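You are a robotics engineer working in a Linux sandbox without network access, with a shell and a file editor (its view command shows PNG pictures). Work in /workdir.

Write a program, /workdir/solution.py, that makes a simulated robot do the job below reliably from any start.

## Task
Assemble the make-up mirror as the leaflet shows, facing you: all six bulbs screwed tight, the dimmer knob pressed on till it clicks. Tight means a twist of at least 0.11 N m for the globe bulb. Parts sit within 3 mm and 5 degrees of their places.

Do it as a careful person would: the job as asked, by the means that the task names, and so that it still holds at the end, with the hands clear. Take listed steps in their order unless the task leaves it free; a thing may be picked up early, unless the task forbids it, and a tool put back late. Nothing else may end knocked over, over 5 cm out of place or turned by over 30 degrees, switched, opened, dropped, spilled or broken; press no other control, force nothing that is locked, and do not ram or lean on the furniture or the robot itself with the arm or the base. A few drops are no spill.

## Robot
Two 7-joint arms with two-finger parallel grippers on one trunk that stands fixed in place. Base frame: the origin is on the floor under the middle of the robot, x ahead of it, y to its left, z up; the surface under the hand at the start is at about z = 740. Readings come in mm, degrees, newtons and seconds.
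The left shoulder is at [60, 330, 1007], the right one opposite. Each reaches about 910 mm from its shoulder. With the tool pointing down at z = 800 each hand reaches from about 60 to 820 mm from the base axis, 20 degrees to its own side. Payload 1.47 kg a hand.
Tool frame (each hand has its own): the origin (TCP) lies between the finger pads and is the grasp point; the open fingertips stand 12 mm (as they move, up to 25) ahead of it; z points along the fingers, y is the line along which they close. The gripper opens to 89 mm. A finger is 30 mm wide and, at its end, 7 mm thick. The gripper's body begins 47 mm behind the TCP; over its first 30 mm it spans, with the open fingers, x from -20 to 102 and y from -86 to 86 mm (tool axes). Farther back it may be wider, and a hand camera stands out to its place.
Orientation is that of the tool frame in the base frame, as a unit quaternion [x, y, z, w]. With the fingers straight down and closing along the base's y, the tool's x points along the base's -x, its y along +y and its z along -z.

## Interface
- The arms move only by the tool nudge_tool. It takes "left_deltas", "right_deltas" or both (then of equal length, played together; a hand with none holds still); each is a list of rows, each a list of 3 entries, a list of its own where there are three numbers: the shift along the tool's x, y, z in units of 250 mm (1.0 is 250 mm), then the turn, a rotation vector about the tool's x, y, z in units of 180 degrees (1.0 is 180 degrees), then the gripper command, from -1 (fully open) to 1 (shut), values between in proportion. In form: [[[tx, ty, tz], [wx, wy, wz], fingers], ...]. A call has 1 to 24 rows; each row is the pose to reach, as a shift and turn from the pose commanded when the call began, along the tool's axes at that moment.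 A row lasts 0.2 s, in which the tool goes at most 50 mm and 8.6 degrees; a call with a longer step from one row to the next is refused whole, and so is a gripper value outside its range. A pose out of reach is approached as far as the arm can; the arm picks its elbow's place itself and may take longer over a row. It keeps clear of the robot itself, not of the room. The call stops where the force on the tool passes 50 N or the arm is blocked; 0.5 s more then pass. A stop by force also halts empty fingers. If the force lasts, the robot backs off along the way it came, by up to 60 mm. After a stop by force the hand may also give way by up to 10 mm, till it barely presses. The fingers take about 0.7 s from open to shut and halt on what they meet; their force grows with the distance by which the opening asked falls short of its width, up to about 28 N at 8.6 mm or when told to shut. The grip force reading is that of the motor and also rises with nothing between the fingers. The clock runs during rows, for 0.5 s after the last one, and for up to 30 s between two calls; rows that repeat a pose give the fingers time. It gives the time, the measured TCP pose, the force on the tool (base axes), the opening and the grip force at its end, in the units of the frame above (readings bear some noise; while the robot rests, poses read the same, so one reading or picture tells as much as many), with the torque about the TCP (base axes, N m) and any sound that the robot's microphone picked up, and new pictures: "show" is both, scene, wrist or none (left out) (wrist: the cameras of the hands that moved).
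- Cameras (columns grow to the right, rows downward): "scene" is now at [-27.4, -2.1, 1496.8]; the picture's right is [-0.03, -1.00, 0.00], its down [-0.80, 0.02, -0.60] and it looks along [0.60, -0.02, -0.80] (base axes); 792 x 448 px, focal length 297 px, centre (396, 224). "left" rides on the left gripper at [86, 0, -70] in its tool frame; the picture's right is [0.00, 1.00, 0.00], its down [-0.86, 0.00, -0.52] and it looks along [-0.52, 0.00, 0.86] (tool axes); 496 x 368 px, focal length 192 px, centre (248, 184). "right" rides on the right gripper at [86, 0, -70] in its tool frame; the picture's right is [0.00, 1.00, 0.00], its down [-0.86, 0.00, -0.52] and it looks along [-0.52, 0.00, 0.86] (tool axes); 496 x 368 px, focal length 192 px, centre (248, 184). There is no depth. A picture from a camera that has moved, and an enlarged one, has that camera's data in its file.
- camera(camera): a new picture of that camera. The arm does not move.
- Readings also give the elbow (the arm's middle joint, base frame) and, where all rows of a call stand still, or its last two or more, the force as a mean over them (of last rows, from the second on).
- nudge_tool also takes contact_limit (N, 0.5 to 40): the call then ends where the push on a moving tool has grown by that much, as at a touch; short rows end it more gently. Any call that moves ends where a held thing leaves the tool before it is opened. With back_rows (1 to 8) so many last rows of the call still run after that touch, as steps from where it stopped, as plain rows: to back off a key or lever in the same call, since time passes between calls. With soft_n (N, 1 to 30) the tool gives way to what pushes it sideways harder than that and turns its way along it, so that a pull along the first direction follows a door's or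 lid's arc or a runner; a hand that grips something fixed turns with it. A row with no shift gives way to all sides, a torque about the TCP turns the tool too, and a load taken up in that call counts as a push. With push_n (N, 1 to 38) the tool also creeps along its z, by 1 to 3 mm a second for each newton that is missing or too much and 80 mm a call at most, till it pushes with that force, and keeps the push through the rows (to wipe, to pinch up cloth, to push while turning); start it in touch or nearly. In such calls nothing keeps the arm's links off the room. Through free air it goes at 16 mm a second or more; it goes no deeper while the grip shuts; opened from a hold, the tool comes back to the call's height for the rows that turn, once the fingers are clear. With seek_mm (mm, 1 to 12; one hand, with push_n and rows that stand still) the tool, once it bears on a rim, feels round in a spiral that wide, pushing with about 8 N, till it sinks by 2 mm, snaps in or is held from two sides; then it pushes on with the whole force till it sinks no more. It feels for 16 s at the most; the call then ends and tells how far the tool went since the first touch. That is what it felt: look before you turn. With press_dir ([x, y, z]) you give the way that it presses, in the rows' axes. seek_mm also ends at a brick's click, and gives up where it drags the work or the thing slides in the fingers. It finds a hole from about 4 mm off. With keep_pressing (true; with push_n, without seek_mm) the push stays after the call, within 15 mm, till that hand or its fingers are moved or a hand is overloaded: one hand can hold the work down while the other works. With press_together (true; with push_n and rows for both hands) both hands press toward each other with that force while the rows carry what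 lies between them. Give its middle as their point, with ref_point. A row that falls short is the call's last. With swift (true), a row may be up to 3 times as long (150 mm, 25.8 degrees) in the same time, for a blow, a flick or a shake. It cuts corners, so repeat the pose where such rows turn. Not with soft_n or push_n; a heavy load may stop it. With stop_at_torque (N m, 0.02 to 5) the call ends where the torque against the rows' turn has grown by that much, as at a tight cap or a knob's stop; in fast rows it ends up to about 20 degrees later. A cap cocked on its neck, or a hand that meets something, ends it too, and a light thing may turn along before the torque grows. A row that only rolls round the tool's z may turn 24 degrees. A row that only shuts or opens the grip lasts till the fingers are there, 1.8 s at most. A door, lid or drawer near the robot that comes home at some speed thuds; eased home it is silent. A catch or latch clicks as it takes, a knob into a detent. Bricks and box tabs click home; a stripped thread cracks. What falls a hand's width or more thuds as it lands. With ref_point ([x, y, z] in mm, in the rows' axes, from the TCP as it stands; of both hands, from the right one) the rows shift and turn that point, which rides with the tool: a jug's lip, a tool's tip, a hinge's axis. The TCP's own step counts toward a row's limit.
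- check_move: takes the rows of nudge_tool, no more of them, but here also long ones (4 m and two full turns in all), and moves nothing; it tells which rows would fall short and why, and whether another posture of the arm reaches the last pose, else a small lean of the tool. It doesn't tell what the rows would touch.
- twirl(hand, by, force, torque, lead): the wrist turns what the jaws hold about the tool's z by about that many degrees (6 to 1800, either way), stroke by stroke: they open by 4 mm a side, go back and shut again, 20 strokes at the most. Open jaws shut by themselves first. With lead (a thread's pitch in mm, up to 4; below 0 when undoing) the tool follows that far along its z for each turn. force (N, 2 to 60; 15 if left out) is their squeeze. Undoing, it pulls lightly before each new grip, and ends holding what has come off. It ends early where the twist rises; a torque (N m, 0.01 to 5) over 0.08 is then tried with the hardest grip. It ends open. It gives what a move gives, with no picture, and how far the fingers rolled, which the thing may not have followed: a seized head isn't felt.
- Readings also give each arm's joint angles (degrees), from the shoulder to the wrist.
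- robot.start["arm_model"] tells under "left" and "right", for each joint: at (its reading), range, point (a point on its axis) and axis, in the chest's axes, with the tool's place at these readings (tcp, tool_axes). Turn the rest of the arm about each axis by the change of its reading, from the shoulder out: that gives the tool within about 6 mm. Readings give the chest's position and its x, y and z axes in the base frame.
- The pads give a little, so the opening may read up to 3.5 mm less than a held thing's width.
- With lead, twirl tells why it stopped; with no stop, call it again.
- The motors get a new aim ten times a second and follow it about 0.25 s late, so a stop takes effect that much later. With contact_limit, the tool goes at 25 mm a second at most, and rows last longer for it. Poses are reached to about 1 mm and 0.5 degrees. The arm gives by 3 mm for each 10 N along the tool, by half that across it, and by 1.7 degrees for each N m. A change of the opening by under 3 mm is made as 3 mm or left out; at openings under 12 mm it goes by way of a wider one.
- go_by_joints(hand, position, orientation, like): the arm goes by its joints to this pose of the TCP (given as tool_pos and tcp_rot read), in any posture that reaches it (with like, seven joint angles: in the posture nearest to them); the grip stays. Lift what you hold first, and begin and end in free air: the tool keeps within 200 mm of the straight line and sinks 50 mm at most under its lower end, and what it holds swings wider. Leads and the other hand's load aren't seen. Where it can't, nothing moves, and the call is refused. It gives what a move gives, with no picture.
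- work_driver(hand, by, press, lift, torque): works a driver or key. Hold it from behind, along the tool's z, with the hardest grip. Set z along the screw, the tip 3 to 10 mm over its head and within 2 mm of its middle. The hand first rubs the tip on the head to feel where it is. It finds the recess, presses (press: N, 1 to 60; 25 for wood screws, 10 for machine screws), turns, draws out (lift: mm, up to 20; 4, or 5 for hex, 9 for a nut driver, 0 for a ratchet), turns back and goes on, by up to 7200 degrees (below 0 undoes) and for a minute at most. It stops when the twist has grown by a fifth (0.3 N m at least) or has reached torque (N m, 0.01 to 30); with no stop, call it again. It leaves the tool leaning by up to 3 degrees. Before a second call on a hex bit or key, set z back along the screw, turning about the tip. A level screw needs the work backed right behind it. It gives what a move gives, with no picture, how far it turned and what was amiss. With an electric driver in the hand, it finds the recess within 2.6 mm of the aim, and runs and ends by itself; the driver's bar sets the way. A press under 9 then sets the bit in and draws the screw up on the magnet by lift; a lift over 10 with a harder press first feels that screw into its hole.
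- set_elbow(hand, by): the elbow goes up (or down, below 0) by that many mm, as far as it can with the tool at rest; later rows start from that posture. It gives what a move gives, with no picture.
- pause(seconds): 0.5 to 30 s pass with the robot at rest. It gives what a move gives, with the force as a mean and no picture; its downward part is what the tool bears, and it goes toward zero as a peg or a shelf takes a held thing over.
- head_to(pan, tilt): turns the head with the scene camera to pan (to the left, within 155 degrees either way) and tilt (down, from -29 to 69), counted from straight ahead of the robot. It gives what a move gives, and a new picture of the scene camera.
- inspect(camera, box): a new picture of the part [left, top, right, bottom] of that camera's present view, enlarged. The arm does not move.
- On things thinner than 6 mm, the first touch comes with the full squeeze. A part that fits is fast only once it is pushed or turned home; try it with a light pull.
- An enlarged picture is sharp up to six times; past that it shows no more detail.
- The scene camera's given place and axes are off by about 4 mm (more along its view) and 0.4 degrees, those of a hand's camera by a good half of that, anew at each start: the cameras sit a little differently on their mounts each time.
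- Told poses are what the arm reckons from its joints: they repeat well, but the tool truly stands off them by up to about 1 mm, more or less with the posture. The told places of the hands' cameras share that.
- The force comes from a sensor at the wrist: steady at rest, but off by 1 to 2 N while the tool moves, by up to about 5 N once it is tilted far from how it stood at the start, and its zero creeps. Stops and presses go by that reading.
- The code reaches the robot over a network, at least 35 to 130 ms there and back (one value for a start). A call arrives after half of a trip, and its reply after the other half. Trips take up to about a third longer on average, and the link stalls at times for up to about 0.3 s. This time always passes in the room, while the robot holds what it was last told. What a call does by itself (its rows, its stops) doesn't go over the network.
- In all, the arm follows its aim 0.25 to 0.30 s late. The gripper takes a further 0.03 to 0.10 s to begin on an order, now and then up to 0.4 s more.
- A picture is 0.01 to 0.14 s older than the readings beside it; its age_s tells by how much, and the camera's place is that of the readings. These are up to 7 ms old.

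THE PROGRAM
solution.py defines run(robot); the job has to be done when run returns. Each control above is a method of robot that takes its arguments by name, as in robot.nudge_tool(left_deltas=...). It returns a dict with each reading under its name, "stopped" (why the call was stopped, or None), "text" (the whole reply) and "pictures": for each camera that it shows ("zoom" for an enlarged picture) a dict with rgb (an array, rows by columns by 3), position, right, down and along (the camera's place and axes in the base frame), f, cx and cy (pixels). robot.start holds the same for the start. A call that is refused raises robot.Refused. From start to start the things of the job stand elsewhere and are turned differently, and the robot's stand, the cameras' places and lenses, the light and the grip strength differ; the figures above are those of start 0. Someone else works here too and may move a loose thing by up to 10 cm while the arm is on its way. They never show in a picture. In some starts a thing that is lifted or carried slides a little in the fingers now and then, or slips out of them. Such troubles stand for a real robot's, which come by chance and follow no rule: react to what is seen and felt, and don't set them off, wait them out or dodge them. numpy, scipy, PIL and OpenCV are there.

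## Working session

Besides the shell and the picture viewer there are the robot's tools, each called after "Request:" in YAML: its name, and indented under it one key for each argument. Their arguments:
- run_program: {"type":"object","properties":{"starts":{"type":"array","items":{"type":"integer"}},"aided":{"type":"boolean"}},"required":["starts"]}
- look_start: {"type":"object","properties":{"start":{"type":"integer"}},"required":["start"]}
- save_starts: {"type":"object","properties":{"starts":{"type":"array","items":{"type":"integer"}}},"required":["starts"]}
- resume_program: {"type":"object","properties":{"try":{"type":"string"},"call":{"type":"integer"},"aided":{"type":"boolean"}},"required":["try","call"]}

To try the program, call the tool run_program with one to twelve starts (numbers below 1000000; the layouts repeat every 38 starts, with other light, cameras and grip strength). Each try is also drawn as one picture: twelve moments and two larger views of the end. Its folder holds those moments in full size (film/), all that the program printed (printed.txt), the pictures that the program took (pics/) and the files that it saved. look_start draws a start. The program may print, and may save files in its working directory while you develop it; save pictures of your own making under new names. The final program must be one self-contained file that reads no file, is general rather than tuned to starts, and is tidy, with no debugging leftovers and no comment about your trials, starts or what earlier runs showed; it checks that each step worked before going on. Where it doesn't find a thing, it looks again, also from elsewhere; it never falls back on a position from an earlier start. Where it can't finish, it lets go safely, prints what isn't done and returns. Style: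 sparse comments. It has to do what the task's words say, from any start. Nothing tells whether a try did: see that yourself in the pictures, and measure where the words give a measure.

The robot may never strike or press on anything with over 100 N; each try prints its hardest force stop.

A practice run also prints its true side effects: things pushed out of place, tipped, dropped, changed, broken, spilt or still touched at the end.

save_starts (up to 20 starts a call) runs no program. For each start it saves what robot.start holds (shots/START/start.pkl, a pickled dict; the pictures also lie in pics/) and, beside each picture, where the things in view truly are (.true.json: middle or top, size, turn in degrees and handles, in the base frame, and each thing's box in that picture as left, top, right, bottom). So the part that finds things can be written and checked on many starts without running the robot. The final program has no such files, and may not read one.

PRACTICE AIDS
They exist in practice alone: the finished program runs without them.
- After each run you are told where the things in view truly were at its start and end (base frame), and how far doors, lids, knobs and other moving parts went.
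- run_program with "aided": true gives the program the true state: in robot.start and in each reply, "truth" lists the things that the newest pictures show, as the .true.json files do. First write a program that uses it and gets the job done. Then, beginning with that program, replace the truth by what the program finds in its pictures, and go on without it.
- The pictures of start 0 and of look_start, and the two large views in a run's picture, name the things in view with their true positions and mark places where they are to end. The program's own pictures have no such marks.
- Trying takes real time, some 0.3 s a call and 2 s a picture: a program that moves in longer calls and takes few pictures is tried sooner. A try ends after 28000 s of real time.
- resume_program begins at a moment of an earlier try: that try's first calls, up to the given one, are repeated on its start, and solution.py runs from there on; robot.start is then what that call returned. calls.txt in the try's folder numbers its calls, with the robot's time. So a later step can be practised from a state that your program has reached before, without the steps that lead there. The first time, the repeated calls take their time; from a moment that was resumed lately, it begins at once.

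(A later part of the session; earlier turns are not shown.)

```bash
cd /workdir && cat src/a_math.py src/b_arm.py
```

```text
"""Assembles the make-up mirror: foot, knob, dish, frame, then six bulbs."""
import cv2
import numpy as np
from scipy.optimize import least_squares
from scipy.spatial.transform import Rotation

X, Y, Z = np.eye(3)
TABLE = 740.0


class Trouble(Exception):
    """A step did not work out."""


class Slipped(Trouble):
    """A held thing left the fingers."""


# ---------------------------------------------------------------- geometry

def norm(v):
    return np.linalg.norm(v, axis=-1)


def unit(v):
    v = np.asarray(v, float)
    return v / np.maximum(norm(v), 1e-9)[..., None]


def wrap(degrees, period=360):
    return (degrees + period / 2) % period - period / 2


def angle(a, b):
    return np.degrees(np.arccos(np.clip(unit(a) @ unit(b), -1, 1)))


def pose(position=(0, 0, 0), rotation=np.eye(3)):
    T = np.eye(4)
    T[:3, :3], T[:3, 3] = rotation, position
    return T


def shift(*v):
    return pose(np.ravel(v))


def turn(axis, degrees, about=(0, 0, 0)):
    R = Rotation.from_rotvec(unit(axis) * np.radians(degrees)).as_matrix()
    return pose(about - R @ about, R)


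def twist(v):
    """Pose from a shift in mm and a rotation vector in degrees."""
    return pose(v[:3], Rotation.from_rotvec(v[3:], degrees=True).as_matrix())


def pointing(position, z, x):
    z = unit(z)
    x = unit(x - z * (x @ z))
    return pose(position, np.column_stack([x, np.cross(z, x), z]))


def flat(x, y, z, yaw):
    return shift(x, y, z) @ turn(Z, yaw)


def heading(degrees):
    return turn(Z, degrees)[:3, 0]


def yaw_of(T):
    return np.degrees(np.arctan2(T[1, 0], T[0, 0]))


def inv(T):
    return np.linalg.inv(T)


def apply(T, points):
    return np.asarray(points, float) @ T[:3, :3].T + T[:3, 3]


def rotvec(R):
    return Rotation.from_matrix(R[..., :3, :3]).as_rotvec(degrees=True)


def between(poses, step, swing):
    """Poses along straight lines through the given ones, without the first."""
    out = []
    for A, B in zip(poses, poses[1:]):
        w, d = rotvec(inv(A) @ B), B[:3, 3] - A[:3, 3]
        n = int(np.ceil(max(norm(d) / step, norm(w) / swing, 1e-3)))
        out += [shift(d * s) @ A @ twist(np.r_[0, 0, 0, w * s]) for s in np.arange(1, n + 1) / n]
    return out


# ---------------------------------------------------------------- the room and the arms

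def tip_depth(width):
    return np.interp(width, [0, 18, 48, 70, 89], [24, 25, 23, 18.5, 12])


def hand_balls(width):
    """Spheres (x, y, z, radius) in the tool frame that stand for the hand."""
    tip, half = tip_depth(width), width / 2
    knuckle = np.array([np.interp(width, [18, 48, 89], v) for v in ([50, 62, 76], [-46, -54, -68])])
    root = np.array([half + 12, tip - 48])
    finger = [(x, half + 3.5, tip - 3.5, 3.6) for x in (-12, -4, 4, 12)]
    finger += [(x, half + 6.5, tip - back, 6.6) for x in (-9.5, 0, 9.5) for back in (15, 27, 39)]
    finger += [(0, *(root + (knuckle - root) * s), 12) for s in (0, .5, 1)]
    finger += [(0, 50, -80, 14), (4, 28, -71, 25), (4, 24, -105, 30)]
    body = [(4, 0, -71, 25), (0, 0, -135, 42), (90, 0, -80, 21), (60, 0, -100, 20), (-42, 0, -100, 20)]
    return np.array(finger + [(x, -y, z, r) for x, y, z, r in finger] + body)


def as_balls(shape):
    rows = []
    for T, half, rounding in shape:
        half = (half[0], *half)[-3:]
        r = min(half)
        ticks = [np.linspace(r - h, h - r, 1 + int(np.ceil((h - r) / 14))) for h in half]
        rows += [(*p, r + rounding) for p in apply(T, np.stack(np.meshgrid(*ticks), -1).reshape(-1, 3))]
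    return np.array(rows)


class Room:
    """Named obstacles, each a list of (pose, half sizes, rounding): boxes or, with two sizes, cylinders."""

    def __init__(self):
        self.things = {'mast': [(shift(-80, 0, 1100), (90, 70, 500), 0)],
                       'table': [(shift(0, 0, TABLE - 500), (2000, 2000, 500), 0)]}

    def clearance(self, centres, radii, skip=(), extra=()):
        """The smallest gap between each set of spheres and the obstacles."""
        gap = np.full(centres.shape[:-2], 200.0)
        points = centres.reshape(-1, 3).astype('f4')
        if not len(points):
            return gap
        low, high = points.min(0) - 150, points.max(0) + 150
        boxes = [b for name, bs in self.things.items() if name not in skip for b in bs]
        for T, half, radius in boxes + list(extra):
            span = np.abs(T[:3, :3]) @ (half[0], *half)[-3:] + radius
            if np.any(T[:3, 3] + span < low) or np.any(T[:3, 3] - span > high):
                continue
            B = inv(T).astype('f4')
            d = np.abs(B[:3, :3] @ points.T + B[:3, 3:])
            d = (d if len(half) == 3 else np.stack([np.hypot(d[0], d[1]), d[2]])) - np.array(half, 'f4')[:, None]
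            d = np.sqrt((np.maximum(d, 0) ** 2).sum(0)) + np.minimum(d.max(0), 0)
            gap = np.minimum(gap, (d.reshape(centres.shape[:-1]) - radii).min(-1) - radius)
        return gap

    def hand_clearance(self, poses, balls, skip=()):
        poses = np.asarray(poses)
        centres = balls[:, :3] @ np.swapaxes(poses[..., :3, :3], -1, -2) + poses[..., None, :3, 3]
        return self.clearance(centres, balls[:, 3], skip)


class Chain:
    """Kinematics of one arm, for many postures at once."""

    RADII = np.array([70, 62, 60, 58, 58, 58, 55, 50, 48, 46, 46, 46, 45, 44, 42])

    def __init__(self, model, chest):
        self.zero, self.limits = np.radians(model['at']), np.radians(model['range'])
        self.points = apply(chest, model['point'])
        self.axes = unit(model['axis']) @ chest[:3, :3].T
        self.tool = chest @ pose(model['tcp'], Rotation.from_matrix(np.array(model['tool_axes']).T).as_matrix())
        self.skew = np.array([np.cross(np.eye(3), a) for a in self.axes])
        self.skew2 = self.skew @ self.skew

    def forward(self, q):
        n = len(q)
        R, t = np.tile(np.eye(3), (n, 1, 1)), np.zeros((n, 3))
        points, axes = np.empty((n, 7, 3)), np.empty((n, 7, 3))
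        sin, cos = np.sin(q - self.zero)[..., None, None], np.cos(q - self.zero)[..., None, None]
        for i in range(7):
            points[:, i], axes[:, i] = R @ self.points[i] + t, R @ self.axes[i]
            R = R @ (np.eye(3) + sin[:, i] * self.skew[i] + (1 - cos[:, i]) * self.skew2[i])
            t = points[:, i] - R @ self.points[i]
        T = np.zeros((n, 4, 4))
        T[:, :3, :3], T[:, :3, 3], T[:, 3, 3] = R, t, 1
        return T @ self.tool, points, axes

    def step(self, q, goal, damping=1e-5):
        T, points, axes = self.forward(q)
        J = np.concatenate([np.cross(axes, T[:, None, :3, 3] - points) / 1000, axes], 2)
        E = goal[..., :3, :3] @ T[:, :3, :3].transpose(0, 2, 1)
        w = (E[:, [2, 0, 1], [1, 2, 0]] - E[:, [1, 2, 0], [2, 0, 1]]) / 2
        w = unit(w) * np.arctan2(norm(w), (np.trace(E, axis1=1, axis2=2) - 1) / 2)[:, None]
        e = np.c_[(goal[..., :3, 3] - T[:, :3, 3]) / 1000, w]
        dq = (J @ np.linalg.solve(J.transpose(0, 2, 1) @ J + damping * np.eye(6), e[..., None]))[..., 0]
        dq /= np.maximum(1, np.abs(dq).max(1, keepdims=True) / .5)
        return q + dq, norm(e * [1000, 1000, 1000, 100, 100, 100])

    def margin(self, q):
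        room = np.degrees(np.minimum(q - self.limits[:, 0], self.limits[:, 1] - q))
        room[..., 3] = np.minimum(room[..., 3], np.degrees(q[..., 3]) - 28)
        return room.min(-1)

    def solve(self, goal, seeds):
        q = seeds
        for i in range(24):
            q, error = self.step(q, goal, 1e-3 if i < 14 else 1e-6)
        q = wrap(q, 2 * np.pi)
        return q[(error < .2) & (self.margin(q) > 0)]

    def follow(self, q, poses):
        """Postures that the arm passes along these poses, and the worst miss."""
        path, worst = [q], np.zeros(len(q))
        for T in poses:
            for _ in range(3):
                q, error = self.step(q, T)
            path.append(q)
            worst = np.maximum(worst, error)
        return np.stack(path, 1), worst

    def links(self, q):
        """Tool poses and the centres of spheres that stand for the arm."""
        T, p, a = self.forward(q.reshape(-1, 7))
        shoulder, upper, elbow, wrist, flange, z = p[:, 1], p[:, 2], p[:, 3], p[:, 4], p[:, 6], T[:, :3, 2]
        fore = a[:, 4] * np.sign(((elbow - wrist) * a[:, 4]).sum(1))[:, None]
        centres = np.stack([shoulder, shoulder * .67 + upper * .33, shoulder * .33 + upper * .67,
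                            upper * .5 + elbow * .5, elbow + 45 * a[:, 3], elbow - 45 * a[:, 3],
                            wrist + 280 * fore, wrist + 200 * fore, wrist + 120 * fore, wrist + 50 * fore,
                            wrist + 40 * a[:, 5], wrist - 40 * a[:, 5],
                            flange - 105 * z, flange - 65 * z, flange - 25 * z], 1)
        return T.reshape(*q.shape[:-1], 4, 4), centres.reshape(*q.shape[:-1], -1, 3)


class Arm:
    """One arm with its hand and camera."""

    def __init__(self, job, side):
        self.job, self.side, self.room = job, side, job.room
        self.sign = 1 if side == 'left' else -1
        start = job.robot.start
        self.chain = Chain(start['arm_model'][side], pose(start['chest position'], np.array(start['chest axes']).T))
        self.width = self.reading('opening')
        self.held, self.grasp = None, np.eye(4)
        self.bias = np.zeros(3)
        self.bias = start['pictures'][side]['position'] - apply(self.pose, (86, 0, -70))
        self.camera = Camera(job, side, lambda: self.pose)
        self.other = None

    def reading(self, name):
        return np.array(self.job.state[f'{self.side}_{name}'], float)

    @property
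    def pose(self):
        return pose(self.reading('tool_pos') + self.bias, Rotation.from_quat(self.reading('tcp_rot')).as_matrix())

    @property
    def joints(self):
        return np.radians(self.reading('joint angles'))

    @property
    def opening(self):
        return float(self.reading('opening'))

    def balls(self, width=None):
        width = max(self.width, self.opening) if width is None else width
        if not self.held:
            return hand_balls(width)
        load = as_balls(SHAPES[self.held.split()[0]])
        return np.vstack([hand_balls(width), np.c_[apply(inv(self.grasp), load[:, :3]), load[:, 3]]])

    @property
    def load(self):
        """The pose of the held thing."""
        return self.pose @ inv(self.grasp)

    def strain(self, poses):
        """A rough cost for poses near the end of the arm's reach."""
        poses = np.asarray(poses)
        stretch = norm(poses[..., :3, 3] - 269 * poses[..., :3, 2] - self.chain.points[1])
        return np.where(stretch > 725, np.inf, (np.maximum(0, stretch - 620) + np.maximum(0, 300 - stretch)) / 25)

    def as_obstacle(self):
        T, centres = self.chain.links(self.joints)
        hand = [(T @ shift(0, 0, -70), (20, 70, 45), 15), (T @ shift(70, 0, -85), (15, 0, 0), 22),
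                (T @ shift(0, 0, -5), (10, self.opening / 2 + 8, 22), 7)]
        return [(shift(c), (0, 0, 0), r) for c, r in zip(centres, Chain.RADII)] + hand

    def gaps(self, q, skip=(), width=None):
        """Clearance of the arm's links and of the hand in these postures."""
        T, centres = self.chain.links(q)
        balls, other = self.balls(width), self.other.as_obstacle()
        hand = balls[:, :3] @ np.swapaxes(T[..., :3, :3], -1, -2) + T[..., None, :3, 3]
        base = [(shift(*self.chain.points[0, :2], 850), (0, 0, 160), 75)]
        arm = np.minimum(self.room.clearance(centres[..., 1:, :], Chain.RADII[1:], (), other),
                         self.room.clearance(centres[..., 8:, :], Chain.RADII[8:], self.room.things, base))
        return arm, self.room.clearance(hand, balls[:, 3], skip, other + base)

    # -- plain moves

    def rows(self, steps, **options):
        fingers = float(np.clip(1 - 2 * self.width / 89, -1, 1))
        rows = [[(S[:3, 3] / 250).tolist(), (rotvec(S) / 180).tolist(), fingers] for S in steps]
        stopped = self.job.call('nudge_tool', **{f'{self.side}_deltas': rows}, **options)['stopped']
        if stopped and 'left the tool' in stopped:
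            raise Slipped('a thing slipped out of the fingers')
        return stopped

    def move(self, *poses, step=45, swing=8, settle=0, width=None, **options):
        """Goes along straight lines; tells whether a touch stopped it."""
        self.width = self.width if width is None else width
        path = between([self.pose, *poses], step, swing)
        path += path[-1:] * settle
        while path:
            back = inv(self.pose)
            if self.rows([back @ T for T in path[:24]], **options):
                if not options:
                    raise Trouble('the arm was stopped')
                return True
            if 'out of reach' in self.job.state['text']:
                raise Trouble('a pose was out of reach')
            path = path[24:]
        return False

    def roll(self, degrees, advance=0., pace=22, **options):
        """Rolls the hand about its z; tells whether something stopped it."""
        n = int(np.ceil(abs(degrees) / pace))
        shares = np.minimum(np.arange(1, n + 2) / n, 1)
        return bool(self.rows([shift(0, 0, advance * s) @ turn(Z, degrees * s) for s in shares], **options))

    def grip(self, width):
        self.width = width
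        self.rows([np.eye(4)])
        return self.opening

    def force(self):
        self.job.call('pause', seconds=.5)
        return self.reading('contact_force')

    # -- planned moves

    def rate(self, paths, misses, skip, width):
        """A cost in seconds for how cramped each joint path is."""
        cost = np.full(len(paths), np.inf)
        margin = self.chain.margin(paths).min(1)
        pace = np.degrees(np.abs(np.diff(paths, axis=1)).max((1, 2), initial=0))
        ok = (misses < .5) & (margin > 3) & (pace < 25)
        if ok.any():
            arm, hand = self.gaps(paths[ok], skip, width)
            arm = arm.min(1)
            flipped = np.maximum(0, np.abs(paths[ok, -1, 4]) - 1.7) + np.maximum(0, .3 - paths[ok, -1, 5])
            flipped += 3 * np.maximum(0, paths[ok, :, 3].max(1) - 2.6)
            cost[ok] = (np.maximum(0, 18 - margin[ok]) ** 2 * .04 + np.maximum(0, 60 - arm) ** 2 * .004
                        + np.maximum(0, pace[ok] - 10) * .4 + 2.5 * flipped
                        + np.where((arm < 8) | (hand[:, 0] < 2), np.inf, 0))
        return cost

    def postures(self, poses, skip=(), width=None, count=48):
        """Postures at the first pose from which the arm can follow the rest, with costs."""
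        rng = np.random.default_rng(count)
        seeds = np.radians(rng.uniform([-110, -50, -150, 40, -170, -60, -170], [110, 90, 150, 150, 170, 150, 170], (count, 7)))
        seeds[:count // 4] = self.joints + rng.normal(0, .3, (count // 4, 7))
        q = self.chain.solve(poses[0], seeds)
        if not len(q):
            return q, np.zeros(0)
        cost = self.rate(*self.chain.follow(q, between(poses, 30, 8)), skip, width)
        return q[np.isfinite(cost)], cost[np.isfinite(cost)]

    def passable(self, a, b, skip):
        """Whether going by the joints from postures a to b stays well clear."""
        a, b = np.broadcast_arrays(a, b)
        s = np.linspace(0, 1, 15)
        paths = a[:, None] + (b - a)[:, None] * s[:, None]
        p = self.chain.forward(paths.reshape(-1, 7))[0][:, :3, 3].reshape(len(a), -1, 3)
        line = p[:, :1] + (p[:, -1:] - p[:, :1]) * s[:, None]
        ok = (norm(p - line).max(1) < 170) & (p[..., 2].min(1) > p[:, [0, -1], 2].min(1) - 35)
        if ok.any():
            clear = np.ones(ok.sum(), bool)
            for gap in self.gaps(paths[ok], skip):
                need = np.minimum(30, np.minimum(gap[:, :1] - 4 + 100 * s, gap[:, -1:] - 4 + 100 * (1 - s)))
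                clear &= (gap >= need).all(1)
            ok[ok] = clear
        return ok

    def route(self, goal, skip):
        start, rng = self.joints, np.random.default_rng(1)
        if self.passable(start[None], goal[None], skip)[0]:
            return [goal]
        for spread in (.25, .5, .8):
            via = start + (goal - start) * rng.uniform(.25, .75, (120, 1)) + rng.normal(0, spread, (120, 7))
            via = via[self.chain.margin(via) > 10]
            via = via[np.minimum(*self.gaps(via, skip)) > 45]
            via = via[self.passable(start, via, skip)] if len(via) else via
            via = via[self.passable(via, goal, skip)] if len(via) else via
            if len(via):
                return [via[np.argmin(np.abs(via - start).max(1) + np.abs(via - goal).max(1))], goal]
        return None

    def straight(self, poses, skip, width):
        """The cost of going on to these poses along straight lines from where the arm is."""
        lead = between([self.pose, poses[0]], 30, 8)
        path, miss = self.chain.follow(self.joints[None], lead + between(poses, 30, 8))
        gap = self.gaps(path[0, :len(lead) + 1], skip)[1]
        if gap.min() < min(20, gap[0] - 3, gap[-1] - 3):
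            return np.inf
        return self.rate(path[:, 1:], miss, skip, width)[0] + .17 * len(lead)

    def plan(self, options, skip=(), width=None, enough=3):
        """Picks among (cost, poses): gives the total cost, the index and the postures to go by."""
        found, usable = [], 0
        order = sorted((i for i, o in enumerate(options) if np.isfinite(o[0])), key=lambda i: options[i][0])[:60]
        for count in (48, 200):
            for i in order:
                base, poses = options[i]
                if usable >= enough and base > min(f[0] for f in found) - 1 or usable >= 4 * enough:
                    break
                q, cost = self.postures(poses, skip, width, count)
                cost = cost + base + 1 + np.degrees(np.abs(q - self.joints).max(1, initial=0)) / 50
                new = [(cost[k], i, q[k]) for k in np.argsort(cost)[:4]]
                direct = self.straight(poses, skip, width) if len(q) else np.inf
                new += [(base + direct, i, None)] if np.isfinite(direct) else []
                found, usable = found + new, usable + bool(new)
            for cost, i, q in sorted(found, key=lambda f: f[0])[:8]:
                way = [] if q is None else self.route(q, skip)
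                if way is not None:
                    return cost, i, way
            found, usable = [], 0
        raise Trouble(f'the {self.side} arm finds no way there')

    def reach(self, options, skip=(), width=None, step=45, plan=None):
        """Goes to the first pose of the best option and gives that option's index."""
        _, index, way = plan or self.plan(options, skip, width)
        self.go(way)
        if not way or width not in (None, self.width):
            self.move(options[index][1][0], step=step, width=width, settle=1)
        return index

    def go(self, way, halvings=3):
        for q in way:
            T = self.chain.forward(q[None])[0][0]
            try:
                stopped = self.job.call('go_by_joints', hand=self.side, position=T[:3, 3].tolist(),
                                        orientation=Rotation.from_matrix(T[:3, :3]).as_quat().tolist(),
                                        like=np.degrees(q).tolist())['stopped']
            except self.job.robot.Refused as refusal:
                if not halvings:
                    raise Trouble(f'a move was refused: {refusal}')
                stopped = self.go([(self.joints + q) / 2, q], halvings - 1)
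            if stopped:
                raise (Slipped if 'left the tool' in stopped else Trouble)(stopped)

    def park(self):
        """Draws the arm back beside the table, out of the scene camera's view."""
        goal = np.radians([-8, -42, 0, 130, 0, 92, 0])
        if np.abs(self.joints - goal).max() > .3:
            way = self.route(goal, ())
            if way is None:
                raise Trouble(f'the {self.side} arm finds no way back')
            self.go(way)

    def travel(self, *poses, **options):
        self.reach([(0, poses)], **options)
```

Request:
run_program:
  starts: [1]
  aided: true

```text
start 1: the program ran to its end; ended at 77 s after 57 calls; force stops 0; side effects: bm bulb4 is still touched; picture: runs/013_start1/film.png
truly, at the start (base frame, mm): mirror foot middle [663.0, -140.0, 767.0], turned -100.0 degrees; mirror frame middle [418.0, -119.0, 789.0], turned 6.0 degrees; ring dish middle [587.0, 183.0, 761.0], turned -92.0 degrees; dimmer knob middle [463.0, -446.0, 757.0], turned -100.0 degrees; globe bulb middle [481.0, 162.0, 764.0], turned 23.0 degrees; globe bulb middle [596.0, 86.0, 769.0], turned 93.0 degrees; globe bulb middle [665.0, 191.0, 764.0], turned -71.0 degrees; globe bulb middle [413.0, -366.0, 761.0], turned 119.0 degrees; globe bulb middle [492.0, -366.0, 767.0], turned 146.0 degrees; globe bulb middle [622.0, -347.0, 764.0], turned 70.0 degrees; grey bulb board middle [556.0, 155.0, 750.0], turned -92.0 degrees; frame rest middle [418.0, -123.0, 756.0], turned -84.0 degrees; black bulb board middle [531.0, -401.0, 750.0], turned -95.0 degrees
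truly, at the end (base frame, mm): mirror foot middle [663.0, -140.0, 767.0], turned -100.0 degrees; mirror frame middle [418.0, -119.0, 789.0], turned 6.0 degrees; ring dish middle [587.0, 183.0, 761.0], turned -92.0 degrees; dimmer knob middle [463.0, -445.0, 757.0], turned -100.0 degrees; globe bulb middle [481.0, 162.0, 764.0], turned 23.0 degrees; globe bulb middle [596.0, 86.0, 769.0], turned 93.0 degrees; globe bulb middle [665.0, 191.0, 764.0], turned -71.0 degrees; globe bulb middle [579.0, -372.0, 789.0], turned -106.0 degrees; globe bulb middle [492.0, -366.0, 767.0], turned 146.0 degrees; globe bulb middle [622.0, -347.0, 764.0], turned 66.0 degrees; black bulb board middle [531.0, -401.0, 750.0], turned -95.0 degrees; pyjama shorts middle [706.0, -616.0, 774.0], its own corners (two of the hem, then the upper outer ends) [[716.0, -571.0, 741.0], [587.0, -580.0, 741.0], [588.0, -684.0, 745.0], [736.0, -710.0, 742.0]], the middle of its top edge [630.0, -637.0, 741.0], 18% lying open; frame rest middle [418.0, -123.0, 756.0], turned -84.0 degrees
FAILED rouble('a bulb does not go into its holder')
<run_path>.Trouble: a bulb does not go into its holder
```

```bash
cd /workdir && cat src/c_picture.py src/d_parts.py
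```

```text
# ---------------------------------------------------------------- pictures

# Weights on a picture's layers (light, red over blue, magenta over green) that tell a thing from its ground.
ANY, GOLD, PINK, WOOD = (0, 0, 0), (0, .6, -.5), (0, 0, 1), (0, 1, 0)
PALE, DARK, SHADE = (1, -.5, 0), (-.5, -1, 0), (-1, 0, 0)


def camera_pose(shot):
    return pose(shot['position'], np.array([shot['right'], shot['down'], shot['along']]).T)


class Picture:
    def __init__(self, shot, camera):
        self.camera, self.told = camera, camera_pose(shot)
        self.f, self.middle = shot['f'], np.array([shot['cx'], shot['cy']]) - .5
        r, g, b = np.log(cv2.GaussianBlur(shot['rgb'].astype('f4'), (0, 0), .8) + 12).transpose(2, 0, 1)
        self.layers = np.dstack([(r + g + b) / 3, r - b, r + b - 2 * g])

    @property
    def pose(self):
        return self.told @ twist(self.camera.mount)

    def project(self, points, view=None):
        v = apply(inv(self.pose) if view is None else view, points)
        return self.middle + self.f * v[..., :2] / np.maximum(v[..., 2:], 1)

    def shows(self, pixels, border=3):
        return ((pixels > border) & (pixels < np.array(self.layers.shape[1::-1]) - 1 - border)).all(-1)

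    def at(self, pixels):
        grid = np.ascontiguousarray(pixels, 'f4').reshape(len(pixels), -1, 2)
        values = cv2.remap(self.layers, grid, None, cv2.INTER_LINEAR, borderMode=cv2.BORDER_REPLICATE)
        return values.reshape(*pixels.shape[:-1], 3)

    def scale(self, point):
        """Pixels to the mm at this point."""
        return self.f / max(apply(inv(self.pose), point)[2], 20)

    def on_plane(self, pixel, point, normal=Z):
        T = self.pose
        ray = T[:3, :3] @ np.r_[(pixel - self.middle) / self.f, 1]
        return T[:3, 3] + ray * ((point - T[:3, 3]) @ normal) / (ray @ normal)

    def from_above(self, centre, reach, cell):
        """The points of a level grid, what the picture shows there, and which of them it shows."""
        s = np.arange(-reach, reach + 1, cell)
        points = np.asarray(centre) + np.dstack([*np.meshgrid(s, s, indexing='ij'), np.zeros((len(s), len(s)))])
        pixels = self.project(points)
        return points, self.at(pixels), self.shows(pixels)

    def trace(self, edges, T):
        """Where a thing's edges fall: those in view, their pixels and their outward normals."""
        view = inv(self.pose) @ T
        u, along, out = (self.project(edges[:, :3] + .1 * d, view) for d in (0, edges[:, 3:6], edges[:, 6:9]))
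        normals = unit((along - u)[:, ::-1] * [1, -1])
        normals *= np.sign(((out - u) * normals).sum(1))[:, None]
        ok = self.shows(u)
        return edges[ok], u[ok], normals[ok]

    def eye(self, T):
        return apply(inv(T), self.pose[:3, 3])


class Camera:
    """A camera, with the correction found for how it sits on its mount."""

    def __init__(self, job, name, carrier):
        self.job, self.name, self.carrier = job, name, carrier
        self.lens = job.state['pictures'][name]
        self.size = np.array(self.lens['rgb'].shape[1::-1])
        self.offset = inv(carrier()) @ camera_pose(self.lens)
        self.mount = np.zeros(6)

    def pixels(self, points):
        v = apply(inv(self.carrier() @ self.offset), points)
        return [self.lens['cx'], self.lens['cy']] + self.lens['f'] * v[..., :2] / np.maximum(v[..., 2:], 20)

    def zoom(self, middle, half):
        middle = np.clip(middle, half, self.size - half)
        box = [int(round(b)) for b in np.r_[middle - half, middle + half]]
        return self.job.call('inspect', camera=self.name, box=box)['pictures']['zoom']

    def look(self, points, margin):
        """A picture enlarged to show these points and so many mm round them."""
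        u = self.pixels(np.reshape(points, (-1, 1, 3)) + margin * np.vstack([np.eye(3), -np.eye(3)])).reshape(-1, 2)
        u = np.clip(u, 0, self.size)
        part = np.clip((np.ptp(u, axis=0) / self.size).max(), 1 / 6, 1)
        return Picture(self.zoom((u.min(0) + u.max(0)) / 2, self.size * part / 2), self)

    def overview(self, points):
        """One sharp picture of these points, put together from four enlarged ones."""
        u = np.clip(self.pixels(points), 0, self.size)
        low, span = u.min(0), np.ptp(u, axis=0)
        half = self.size * min((span / self.size).max() / 4 + .005, .5)
        shots = [self.zoom(low + span * corner, half) for corner in ([.25, .25], [.75, .25], [.25, .75], [.75, .75])]
        f = shots[0]['f']
        k = f / self.lens['f']
        middle = ([self.lens['cx'], self.lens['cy']] - low) * k
        canvas = np.zeros((*(span[::-1] * k).astype(int), 3), np.uint8)
        for shot in shots:
            s = f / shot['f']
            place = np.c_[s * np.eye(2), middle - .5 - s * (np.array([shot['cx'], shot['cy']]) - .5)]
            cv2.warpAffine(np.ascontiguousarray(shot['rgb'], np.uint8), place, canvas.shape[1::-1], canvas,
                           borderMode=cv2.BORDER_TRANSPARENT)
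        return Picture({**shots[0], 'rgb': canvas, 'cx': middle[0], 'cy': middle[1]}, self)


# Edges are rows of: point, direction along the edge, direction out of the thing, layer weights.

def edge_rows(points, along, out, kind):
    points = np.asarray(points, float)
    return np.hstack([points, *(np.broadcast_to(v, points.shape) for v in (along, out, kind))])


def spokes(n):
    a = np.arange(n) * 2 * np.pi / n
    return np.c_[np.cos(a), np.sin(a), np.zeros(n)]


def line(a, b, out, kind, n=6):
    a, b = np.array(a, float), np.array(b, float)
    return edge_rows(a + (b - a) * np.linspace(.1, .9, n)[:, None], unit(b - a), out, kind)


def ring(centre, radius, kind, n=24, sense=1):
    out = spokes(n)
    return edge_rows(centre + radius * out, np.cross(Z, out), sense * out, kind)


def oblong(centre, half, kind, n=6, sense=1):
    return np.vstack([line(centre + (out + side) * (*half, 0), centre + (out - side) * (*half, 0), sense * out, kind, n)
                      for out, side in ((X, Y), (-X, Y), (Y, X), (-Y, X))])


def drum(eye, centre, radius, height, kind, n=24):
    """The outline of an upright cylinder whose top has this centre."""
    top, foot = ring(centre, radius, kind, n), ring(centre - height * Z, radius, kind, n)
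    facing = ((eye - top[:, :3]) * top[:, 6:9]).sum(1) > 0
    rows = [top[~facing], foot[facing]]
    off = (eye - centre) * [1, 1, 0]
    if norm(off) > 3 * radius and norm(off) * height > .3 * radius * abs(eye[2] - centre[2]):
        cos = radius / norm(off)
        for s in (1, -1):
            out = unit(off) * cos + s * np.cross(Z, unit(off)) * np.sqrt(1 - cos ** 2)
            rows.append(line(centre + radius * out, centre + radius * out - height * Z, out, kind, 3))
    return np.vstack(rows)


def block(eye, centre, half, kind, n=6, rounding=0):
    """The outline of a box."""
    centre, half, rows = np.array(centre, float), np.array(half, float), []
    for a, b, c in ((X, Y, Z), (Y, Z, X), (Z, X, Y)):
        for u, v in ((a, b), (a, -b), (-a, b), (-a, -b)):
            middle = centre + (u + v) * (half - rounding)
            if ((eye - middle) @ u > 0) != ((eye - middle) @ v > 0):
                out = unit(np.cross(c, eye - middle))
                out *= np.sign(out @ (u + v))
                middle += rounding * out
                rows.append(line(middle - c * half, middle + c * half, out, kind, max(2, int(n * (c @ half) / half.max()))))
    return np.vstack(rows)


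def hoop(eye, centre, radius, thickness, kind, n=24):
    """Both outlines of a ring of round section."""
    rows = []
    for sense in (1, -1):
        e = ring(centre, radius, kind, n)
        out = unit(np.cross(e[:, 3:6], eye - e[:, :3]))
        out *= sense * np.sign((out * e[:, 6:9]).sum(1))[:, None]
        rows.append(edge_rows(e[:, :3] + thickness * out, e[:, 3:6], out, kind))
    return np.vstack(rows)


def ball(eye, radius, kind, n=32):
    view = pointing((0, 0, 0), eye, np.cross(eye, (.3, .5, .1)))
    sink = radius ** 2 / norm(eye)
    out = apply(view, spokes(n))
    return edge_rows(sink * unit(eye) + np.sqrt(radius ** 2 - sink ** 2) * out, np.cross(unit(eye), out), out, kind)


def contrast(difference, kinds):
    """How much a step in the layers, from outside to inside, looks like each edge."""
    kinds = kinds.reshape(len(kinds), *[1] * (difference.ndim - 2), 3).astype('f4')
    return np.where(kinds.any(-1), (difference * kinds).sum(-1), norm(difference * np.float32([1, .7, .5])))


def match(picture, outline, poses, reach, cell=2):
    """The best of these poses, each tried shifted in its own plane: (score from 0 to 1, pose)."""
    best = (-1, poses[0])
    k = picture.scale(poses[0][:3, 3])
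    s = np.arange(-(reach // cell), reach // cell + 1) * cell * k
    shifts = np.dstack(np.meshgrid(s, s)).reshape(-1, 2).astype('f4')
    for T in poses:
        every = outline(picture.eye(T))
        edges, u, normals = picture.trace(every, T)
        if len(edges) < max(6, .4 * len(every)):
            continue
        inner, outer = (picture.at((u + d * normals).astype('f4')[:, None] + shifts) for d in np.array([-1, 1]) * max(1.5, .8 * cell * k))
        scores = np.tanh(contrast(inner - outer, edges[:, 9:]) / .3).sum(0) / max(len(edges), .75 * len(every))
        if scores.max() > best[0]:
            best = (scores.max(), T, shifts[scores.argmax()])
    if len(best) == 2:
        return best
    score, T, moved = best
    return score, pose(picture.on_plane(picture.project(T[:3, 3]) + moved, T[:3, 3]), T[:3, :3])


def evidence(picture, outline, T):
    """How much more the picture speaks for a thing's edges than against them."""
    edges, u, normals = picture.trace(outline(picture.eye(T)), T)
    if not len(edges):
        return 0
    step = normals * max(1.5, picture.scale(T[:3, 3]))
    return (np.tanh(contrast(picture.at(u - step) - picture.at(u + step), edges[:, 9:]) / .25) - .4).sum()


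def fit(pictures, outline, T, spread, slack=3., mount=None):
    """Refines a pose till the outline lies on the pictures' edges: (share of it that does, pose).

    spread holds the pose's doubt along and about its own axes; mount, if given, that of the camera's mount."""
    camera, share = pictures[0].camera, 0
    doubt = np.r_[spread, np.zeros(6) if mount is None else mount]
    free, values, first = np.flatnonzero(doubt), np.zeros(12), camera.mount
    for narrowing in (1, .8, .6, .4, .25, .15, 0, 0):
        now, rows, hits = T @ twist(values[:6]), [np.c_[np.diag(1 / doubt[free]), -values[free] / doubt[free]]], []
        for picture in pictures:
            edges, u, normals = picture.trace(outline(picture.eye(now)), now)
            if len(edges) < 6:
                continue
            k = picture.scale(now[:3, 3])
            close = max(1.2, .35 * k)
            window = max(2 * close, slack * narrowing * k)
            s = np.arange(-window - 1.5, window + 1.6, .5)
            strips = sum(picture.at(u[:, None] + normals[:, None] * s[:, None] + d * normals[:, None, ::-1] * [1, -1])
                         for d in (-1.5, 0, 1.5)) / 3
            strength, s = contrast(strips[:, :-4] - strips[:, 4:], edges[:, 9:]), s[2:-2]
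            i, n = (np.tanh(strength / .6) * np.exp(-.5 * (s / window) ** 2))[:, 1:-1].argmax(1) + 1, np.arange(len(u))
            a, b, c = strength[n, i - 1], strength[n, i], strength[n, i + 1]
            miss = s[i] + .25 * np.clip((a - c) / np.minimum(a - 2 * b + c, -1e-6), -2, 2)
            weight = np.clip(b / .15 - .3, 0, 1) / (1 + (2.5 * miss / window) ** 2) / close
            hits.append((np.abs(miss) < close) & (b > .06))
            slopes = []
            for step in np.eye(12)[free] * .05:
                lens = picture.told @ twist(picture.camera.mount + step[6:] * (picture.camera is camera))
                view = inv(lens) @ T @ twist(values[:6] + step[:6])
                slopes.append(((picture.project(edges[:, :3], view) - u) * normals).sum(1) / .05)
            rows.append(np.column_stack(slopes + [miss]) * weight[:, None])
        if not hits:
            break
        rows = np.vstack(rows)
        values[free] += np.linalg.lstsq(rows[:, :-1], rows[:, -1], rcond=None)[0]
        camera.mount, share = first + values[6:], np.concatenate(hits).mean()
    return share, T @ twist(values[:6])


def blobs(picture, kind, radius, centre, reach, count):
    """Places on a level plane where the picture stands out from its surroundings."""
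    cell = max(2, radius / 10)
    points, layers, seen = picture.from_above(centre, reach + 2 * radius, cell)
    value = layers @ np.float32(kind)
    value = cv2.GaussianBlur(value, (0, 0), .55 * radius / cell) - cv2.GaussianBlur(value, (0, 0), 1.3 * radius / cell)
    size = int(radius / cell) | 1
    peaks = (value >= cv2.dilate(value, np.ones((size, size)))) & seen & (norm(points - centre) < reach) & (value > .02)
    return points[peaks][np.argsort(-value[peaks])][:count]


# ---------------------------------------------------------------- the parts

BOARD_TOP, HOLDER_TOP, FRAME_REST = TABLE + 8, TABLE + 21, TABLE + 41
TABLE_HALF, TABLE_DEPTH = 615, 820

# The frame's origin is the middle of its plate: x across, y up, z out of its face.
SOCKETS = np.array([(x, y, 25.) for y in (90, 0, -90) for x in (-74, 74)])
TONGUE_END = np.array([0, -182., 0])
# The foot's origin is under its middle: x to its right, y to its back.
SLOT, RING, SHAFT = np.array([0, 29, 54.]), np.array([-60, -18.2, 20]), np.array([66, -22, 20.])
FRAME_SEAT = pose((0, 29, 202), np.array([X, Z, -Y]).T)
# A board's origin is the middle of its floor; y points to the side with the holders.
HOLDERS = np.array([(x, 30, 13.) for x in (-75, -15, 45)])
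# A bulb's origin is the centre of its globe; z points to its base.
GLOBE, BULB_TIP = 20., 41.

SHAPES = {
    'bulb': [(shift(0, 0, 0), (0, 0, 0), GLOBE), (shift(0, 0, 19), (0, 0, 0), 10.5), (shift(0, 0, 31), (0, 0, 4), 7)],
    'knob': [(shift(0, 0, -9), (13, 9), 0)],
    'dish': [(shift(0, 0, -13), (28, 13), 0)],
    'foot': [(shift(0, 0, 10), (100, 57.5, 10), 0), (shift(SLOT - 17 * Z), (33, 17, 17), 0),
             (shift(RING + 2.5 * Z), (25, 2.5), 0), (shift(SHAFT + 7 * Z), (3, 7), 0)],
    'frame': [(shift(0, 0, 0), (98, 120, 9), 0), (shift(0, -151, 0), (23, 31, 9), 0)]
    + [(shift(s - 8 * Z), (11, 8), 0) for s in SOCKETS],
    'rest': [(shift(0, -35, -35), (95, 155, 6), 0)] + [(shift(0, y, -21), (88, 13, 12), 0) for y in (95, -92)],
    'board': [(shift(0, 0, -2.5), (110, 75, 5.5), 0)],
    'holder': [(shift(0, 0, -6.5), (13.7, 6.5), 0)],
    'leaflet': [(turn(Y, 20) @ shift(15, 0, 142), (15, 212, 142), 0), (shift(145, 0, 130), (55, 212, 135), 0)],
}


def socket_outline(eye, n=16):
    return drum(eye, np.zeros(3), 10.7, 13.7, GOLD, n)


def frame_outline(eye, n=16):
    return np.vstack([socket_outline(eye - s, n) + np.r_[s, np.zeros(9)] for s in SOCKETS])


def foot_outline(eye):
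    dots = [ring(SHAFT + 18.5 * heading(210 - 40 * k), .5 + .18 * k, SHADE, 4) for k in range(3, 7)]
    return np.vstack([oblong(SLOT, (32.2, 16.8), GOLD, 6), oblong(SLOT, (23.6, 9.5), SHADE, 5),
                      hoop(eye, RING + 2.8 * Z, 22.65, 2.3, GOLD, 16), block(eye, (0, 0, 10), (100, 57.5, 10), PALE, 12, 3)]
                     + dots * int(norm(eye) < 400))


def knob_outline(eye):
    rim = ring(-2.2 * Z, 13, np.add(GOLD, (.6, 0, 0)), 32)
    return np.vstack([rim] + [ring(np.zeros(3), 11.6, ANY, 16)] * int(norm(eye) < 400))


def dish_outline(eye):
    return np.vstack([drum(eye, np.zeros(3), 28, 16, PINK, 32), ring(np.zeros(3), 24.2, ANY, 16)])


def tongue_outline(eye):
    return np.vstack([line((23 * s, -182, 9), (23 * s, -122, 9), s * X, PALE, 8) for s in (1, -1)]
                     + [line((-23, -182, 9), (23, -182, 9), -Y, PALE, 6)])


def holder_outline(eye):
    return np.vstack([ring(np.zeros(3), 7.7, SHADE, 20), ring(np.zeros(3), 13.7, ANY, 20)])


def board_outline(eye):
    return block(eye, (0, 0, -2.5), (110, 75, 5.5), DARK, 14)


def table_outline(eye):
    return oblong(np.array([TABLE_DEPTH / 2, 0, 0]), (TABLE_DEPTH / 2, TABLE_HALF), WOOD, 30)


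def leaflet_outline(eye):
    return np.vstack([line((0, -210, 0), (0, 210, 0), -X, PALE, 24)] +
                     [line((0, 210 * s, 0), (22, 210 * s, 60), s * Y, PALE, 5) for s in (1, -1)])


def globe_outline(eye):
    return ball(eye, GLOBE, PALE)


def bulb_outline(eye):
    near = unit(eye * [1, 1, 0] + 1e-6)
    side, rows = np.cross(Z, near), []
    for r0, h0, r1, h1, kind, n in ((12, 16, 9.5, 21, PALE, 3), (9.5, 21, 9, 26.5, PALE, 4), (6.4, 27, 6.4, 38.5, ANY, 5)):
        cos = (r0 - (r0 - r1) / (h1 - h0) * (eye[2] - h0)) / (eye @ near)
        for out in [cos * near + s * np.sqrt(1 - cos ** 2) * side for s in (1, -1) if abs(cos) < .9]:
            rows.append(line(r0 * out + h0 * Z, r1 * out + h1 * Z, out, kind, n))
    rim, joint = ring(26.5 * Z, 9, PALE, 24), ring(26.5 * Z, 6.4, PALE, 16, -1)
    if eye[2] < 26.5:
        rows.append(rim[rim[:, :3] @ near > 1])
    else:
        rows += [rim[rim[:, :3] @ near < -1], joint[joint[:, :3] @ near > 1]]
    dome = ball(eye - 35.6 * Z, 6.8, ANY, 20) + np.r_[35.6 * Z, np.zeros(9)]
    rows = np.vstack([ball(eye, GLOBE, PALE, 40), *rows, dome[dome[:, 2] > 38.5]])
    way = rows[:, None, :3] + unit(eye - rows[:, None, :3]) * np.arange(1, 50, 1.5)[:, None]
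    body = np.interp(way[..., 2], [15, 16, 21, 26.4, 26.5, 39, 42], [0, 12, 9.5, 9, 6.4, 6.4, 0])
    hidden = ((norm(way) < GLOBE - .15) | (norm(way[..., :2]) < body - .3)).any(1)
    return rows[~hidden & ((rows[:, 2] < 15.5) | (norm(rows[:, :3]) > GLOBE + .1))]
```

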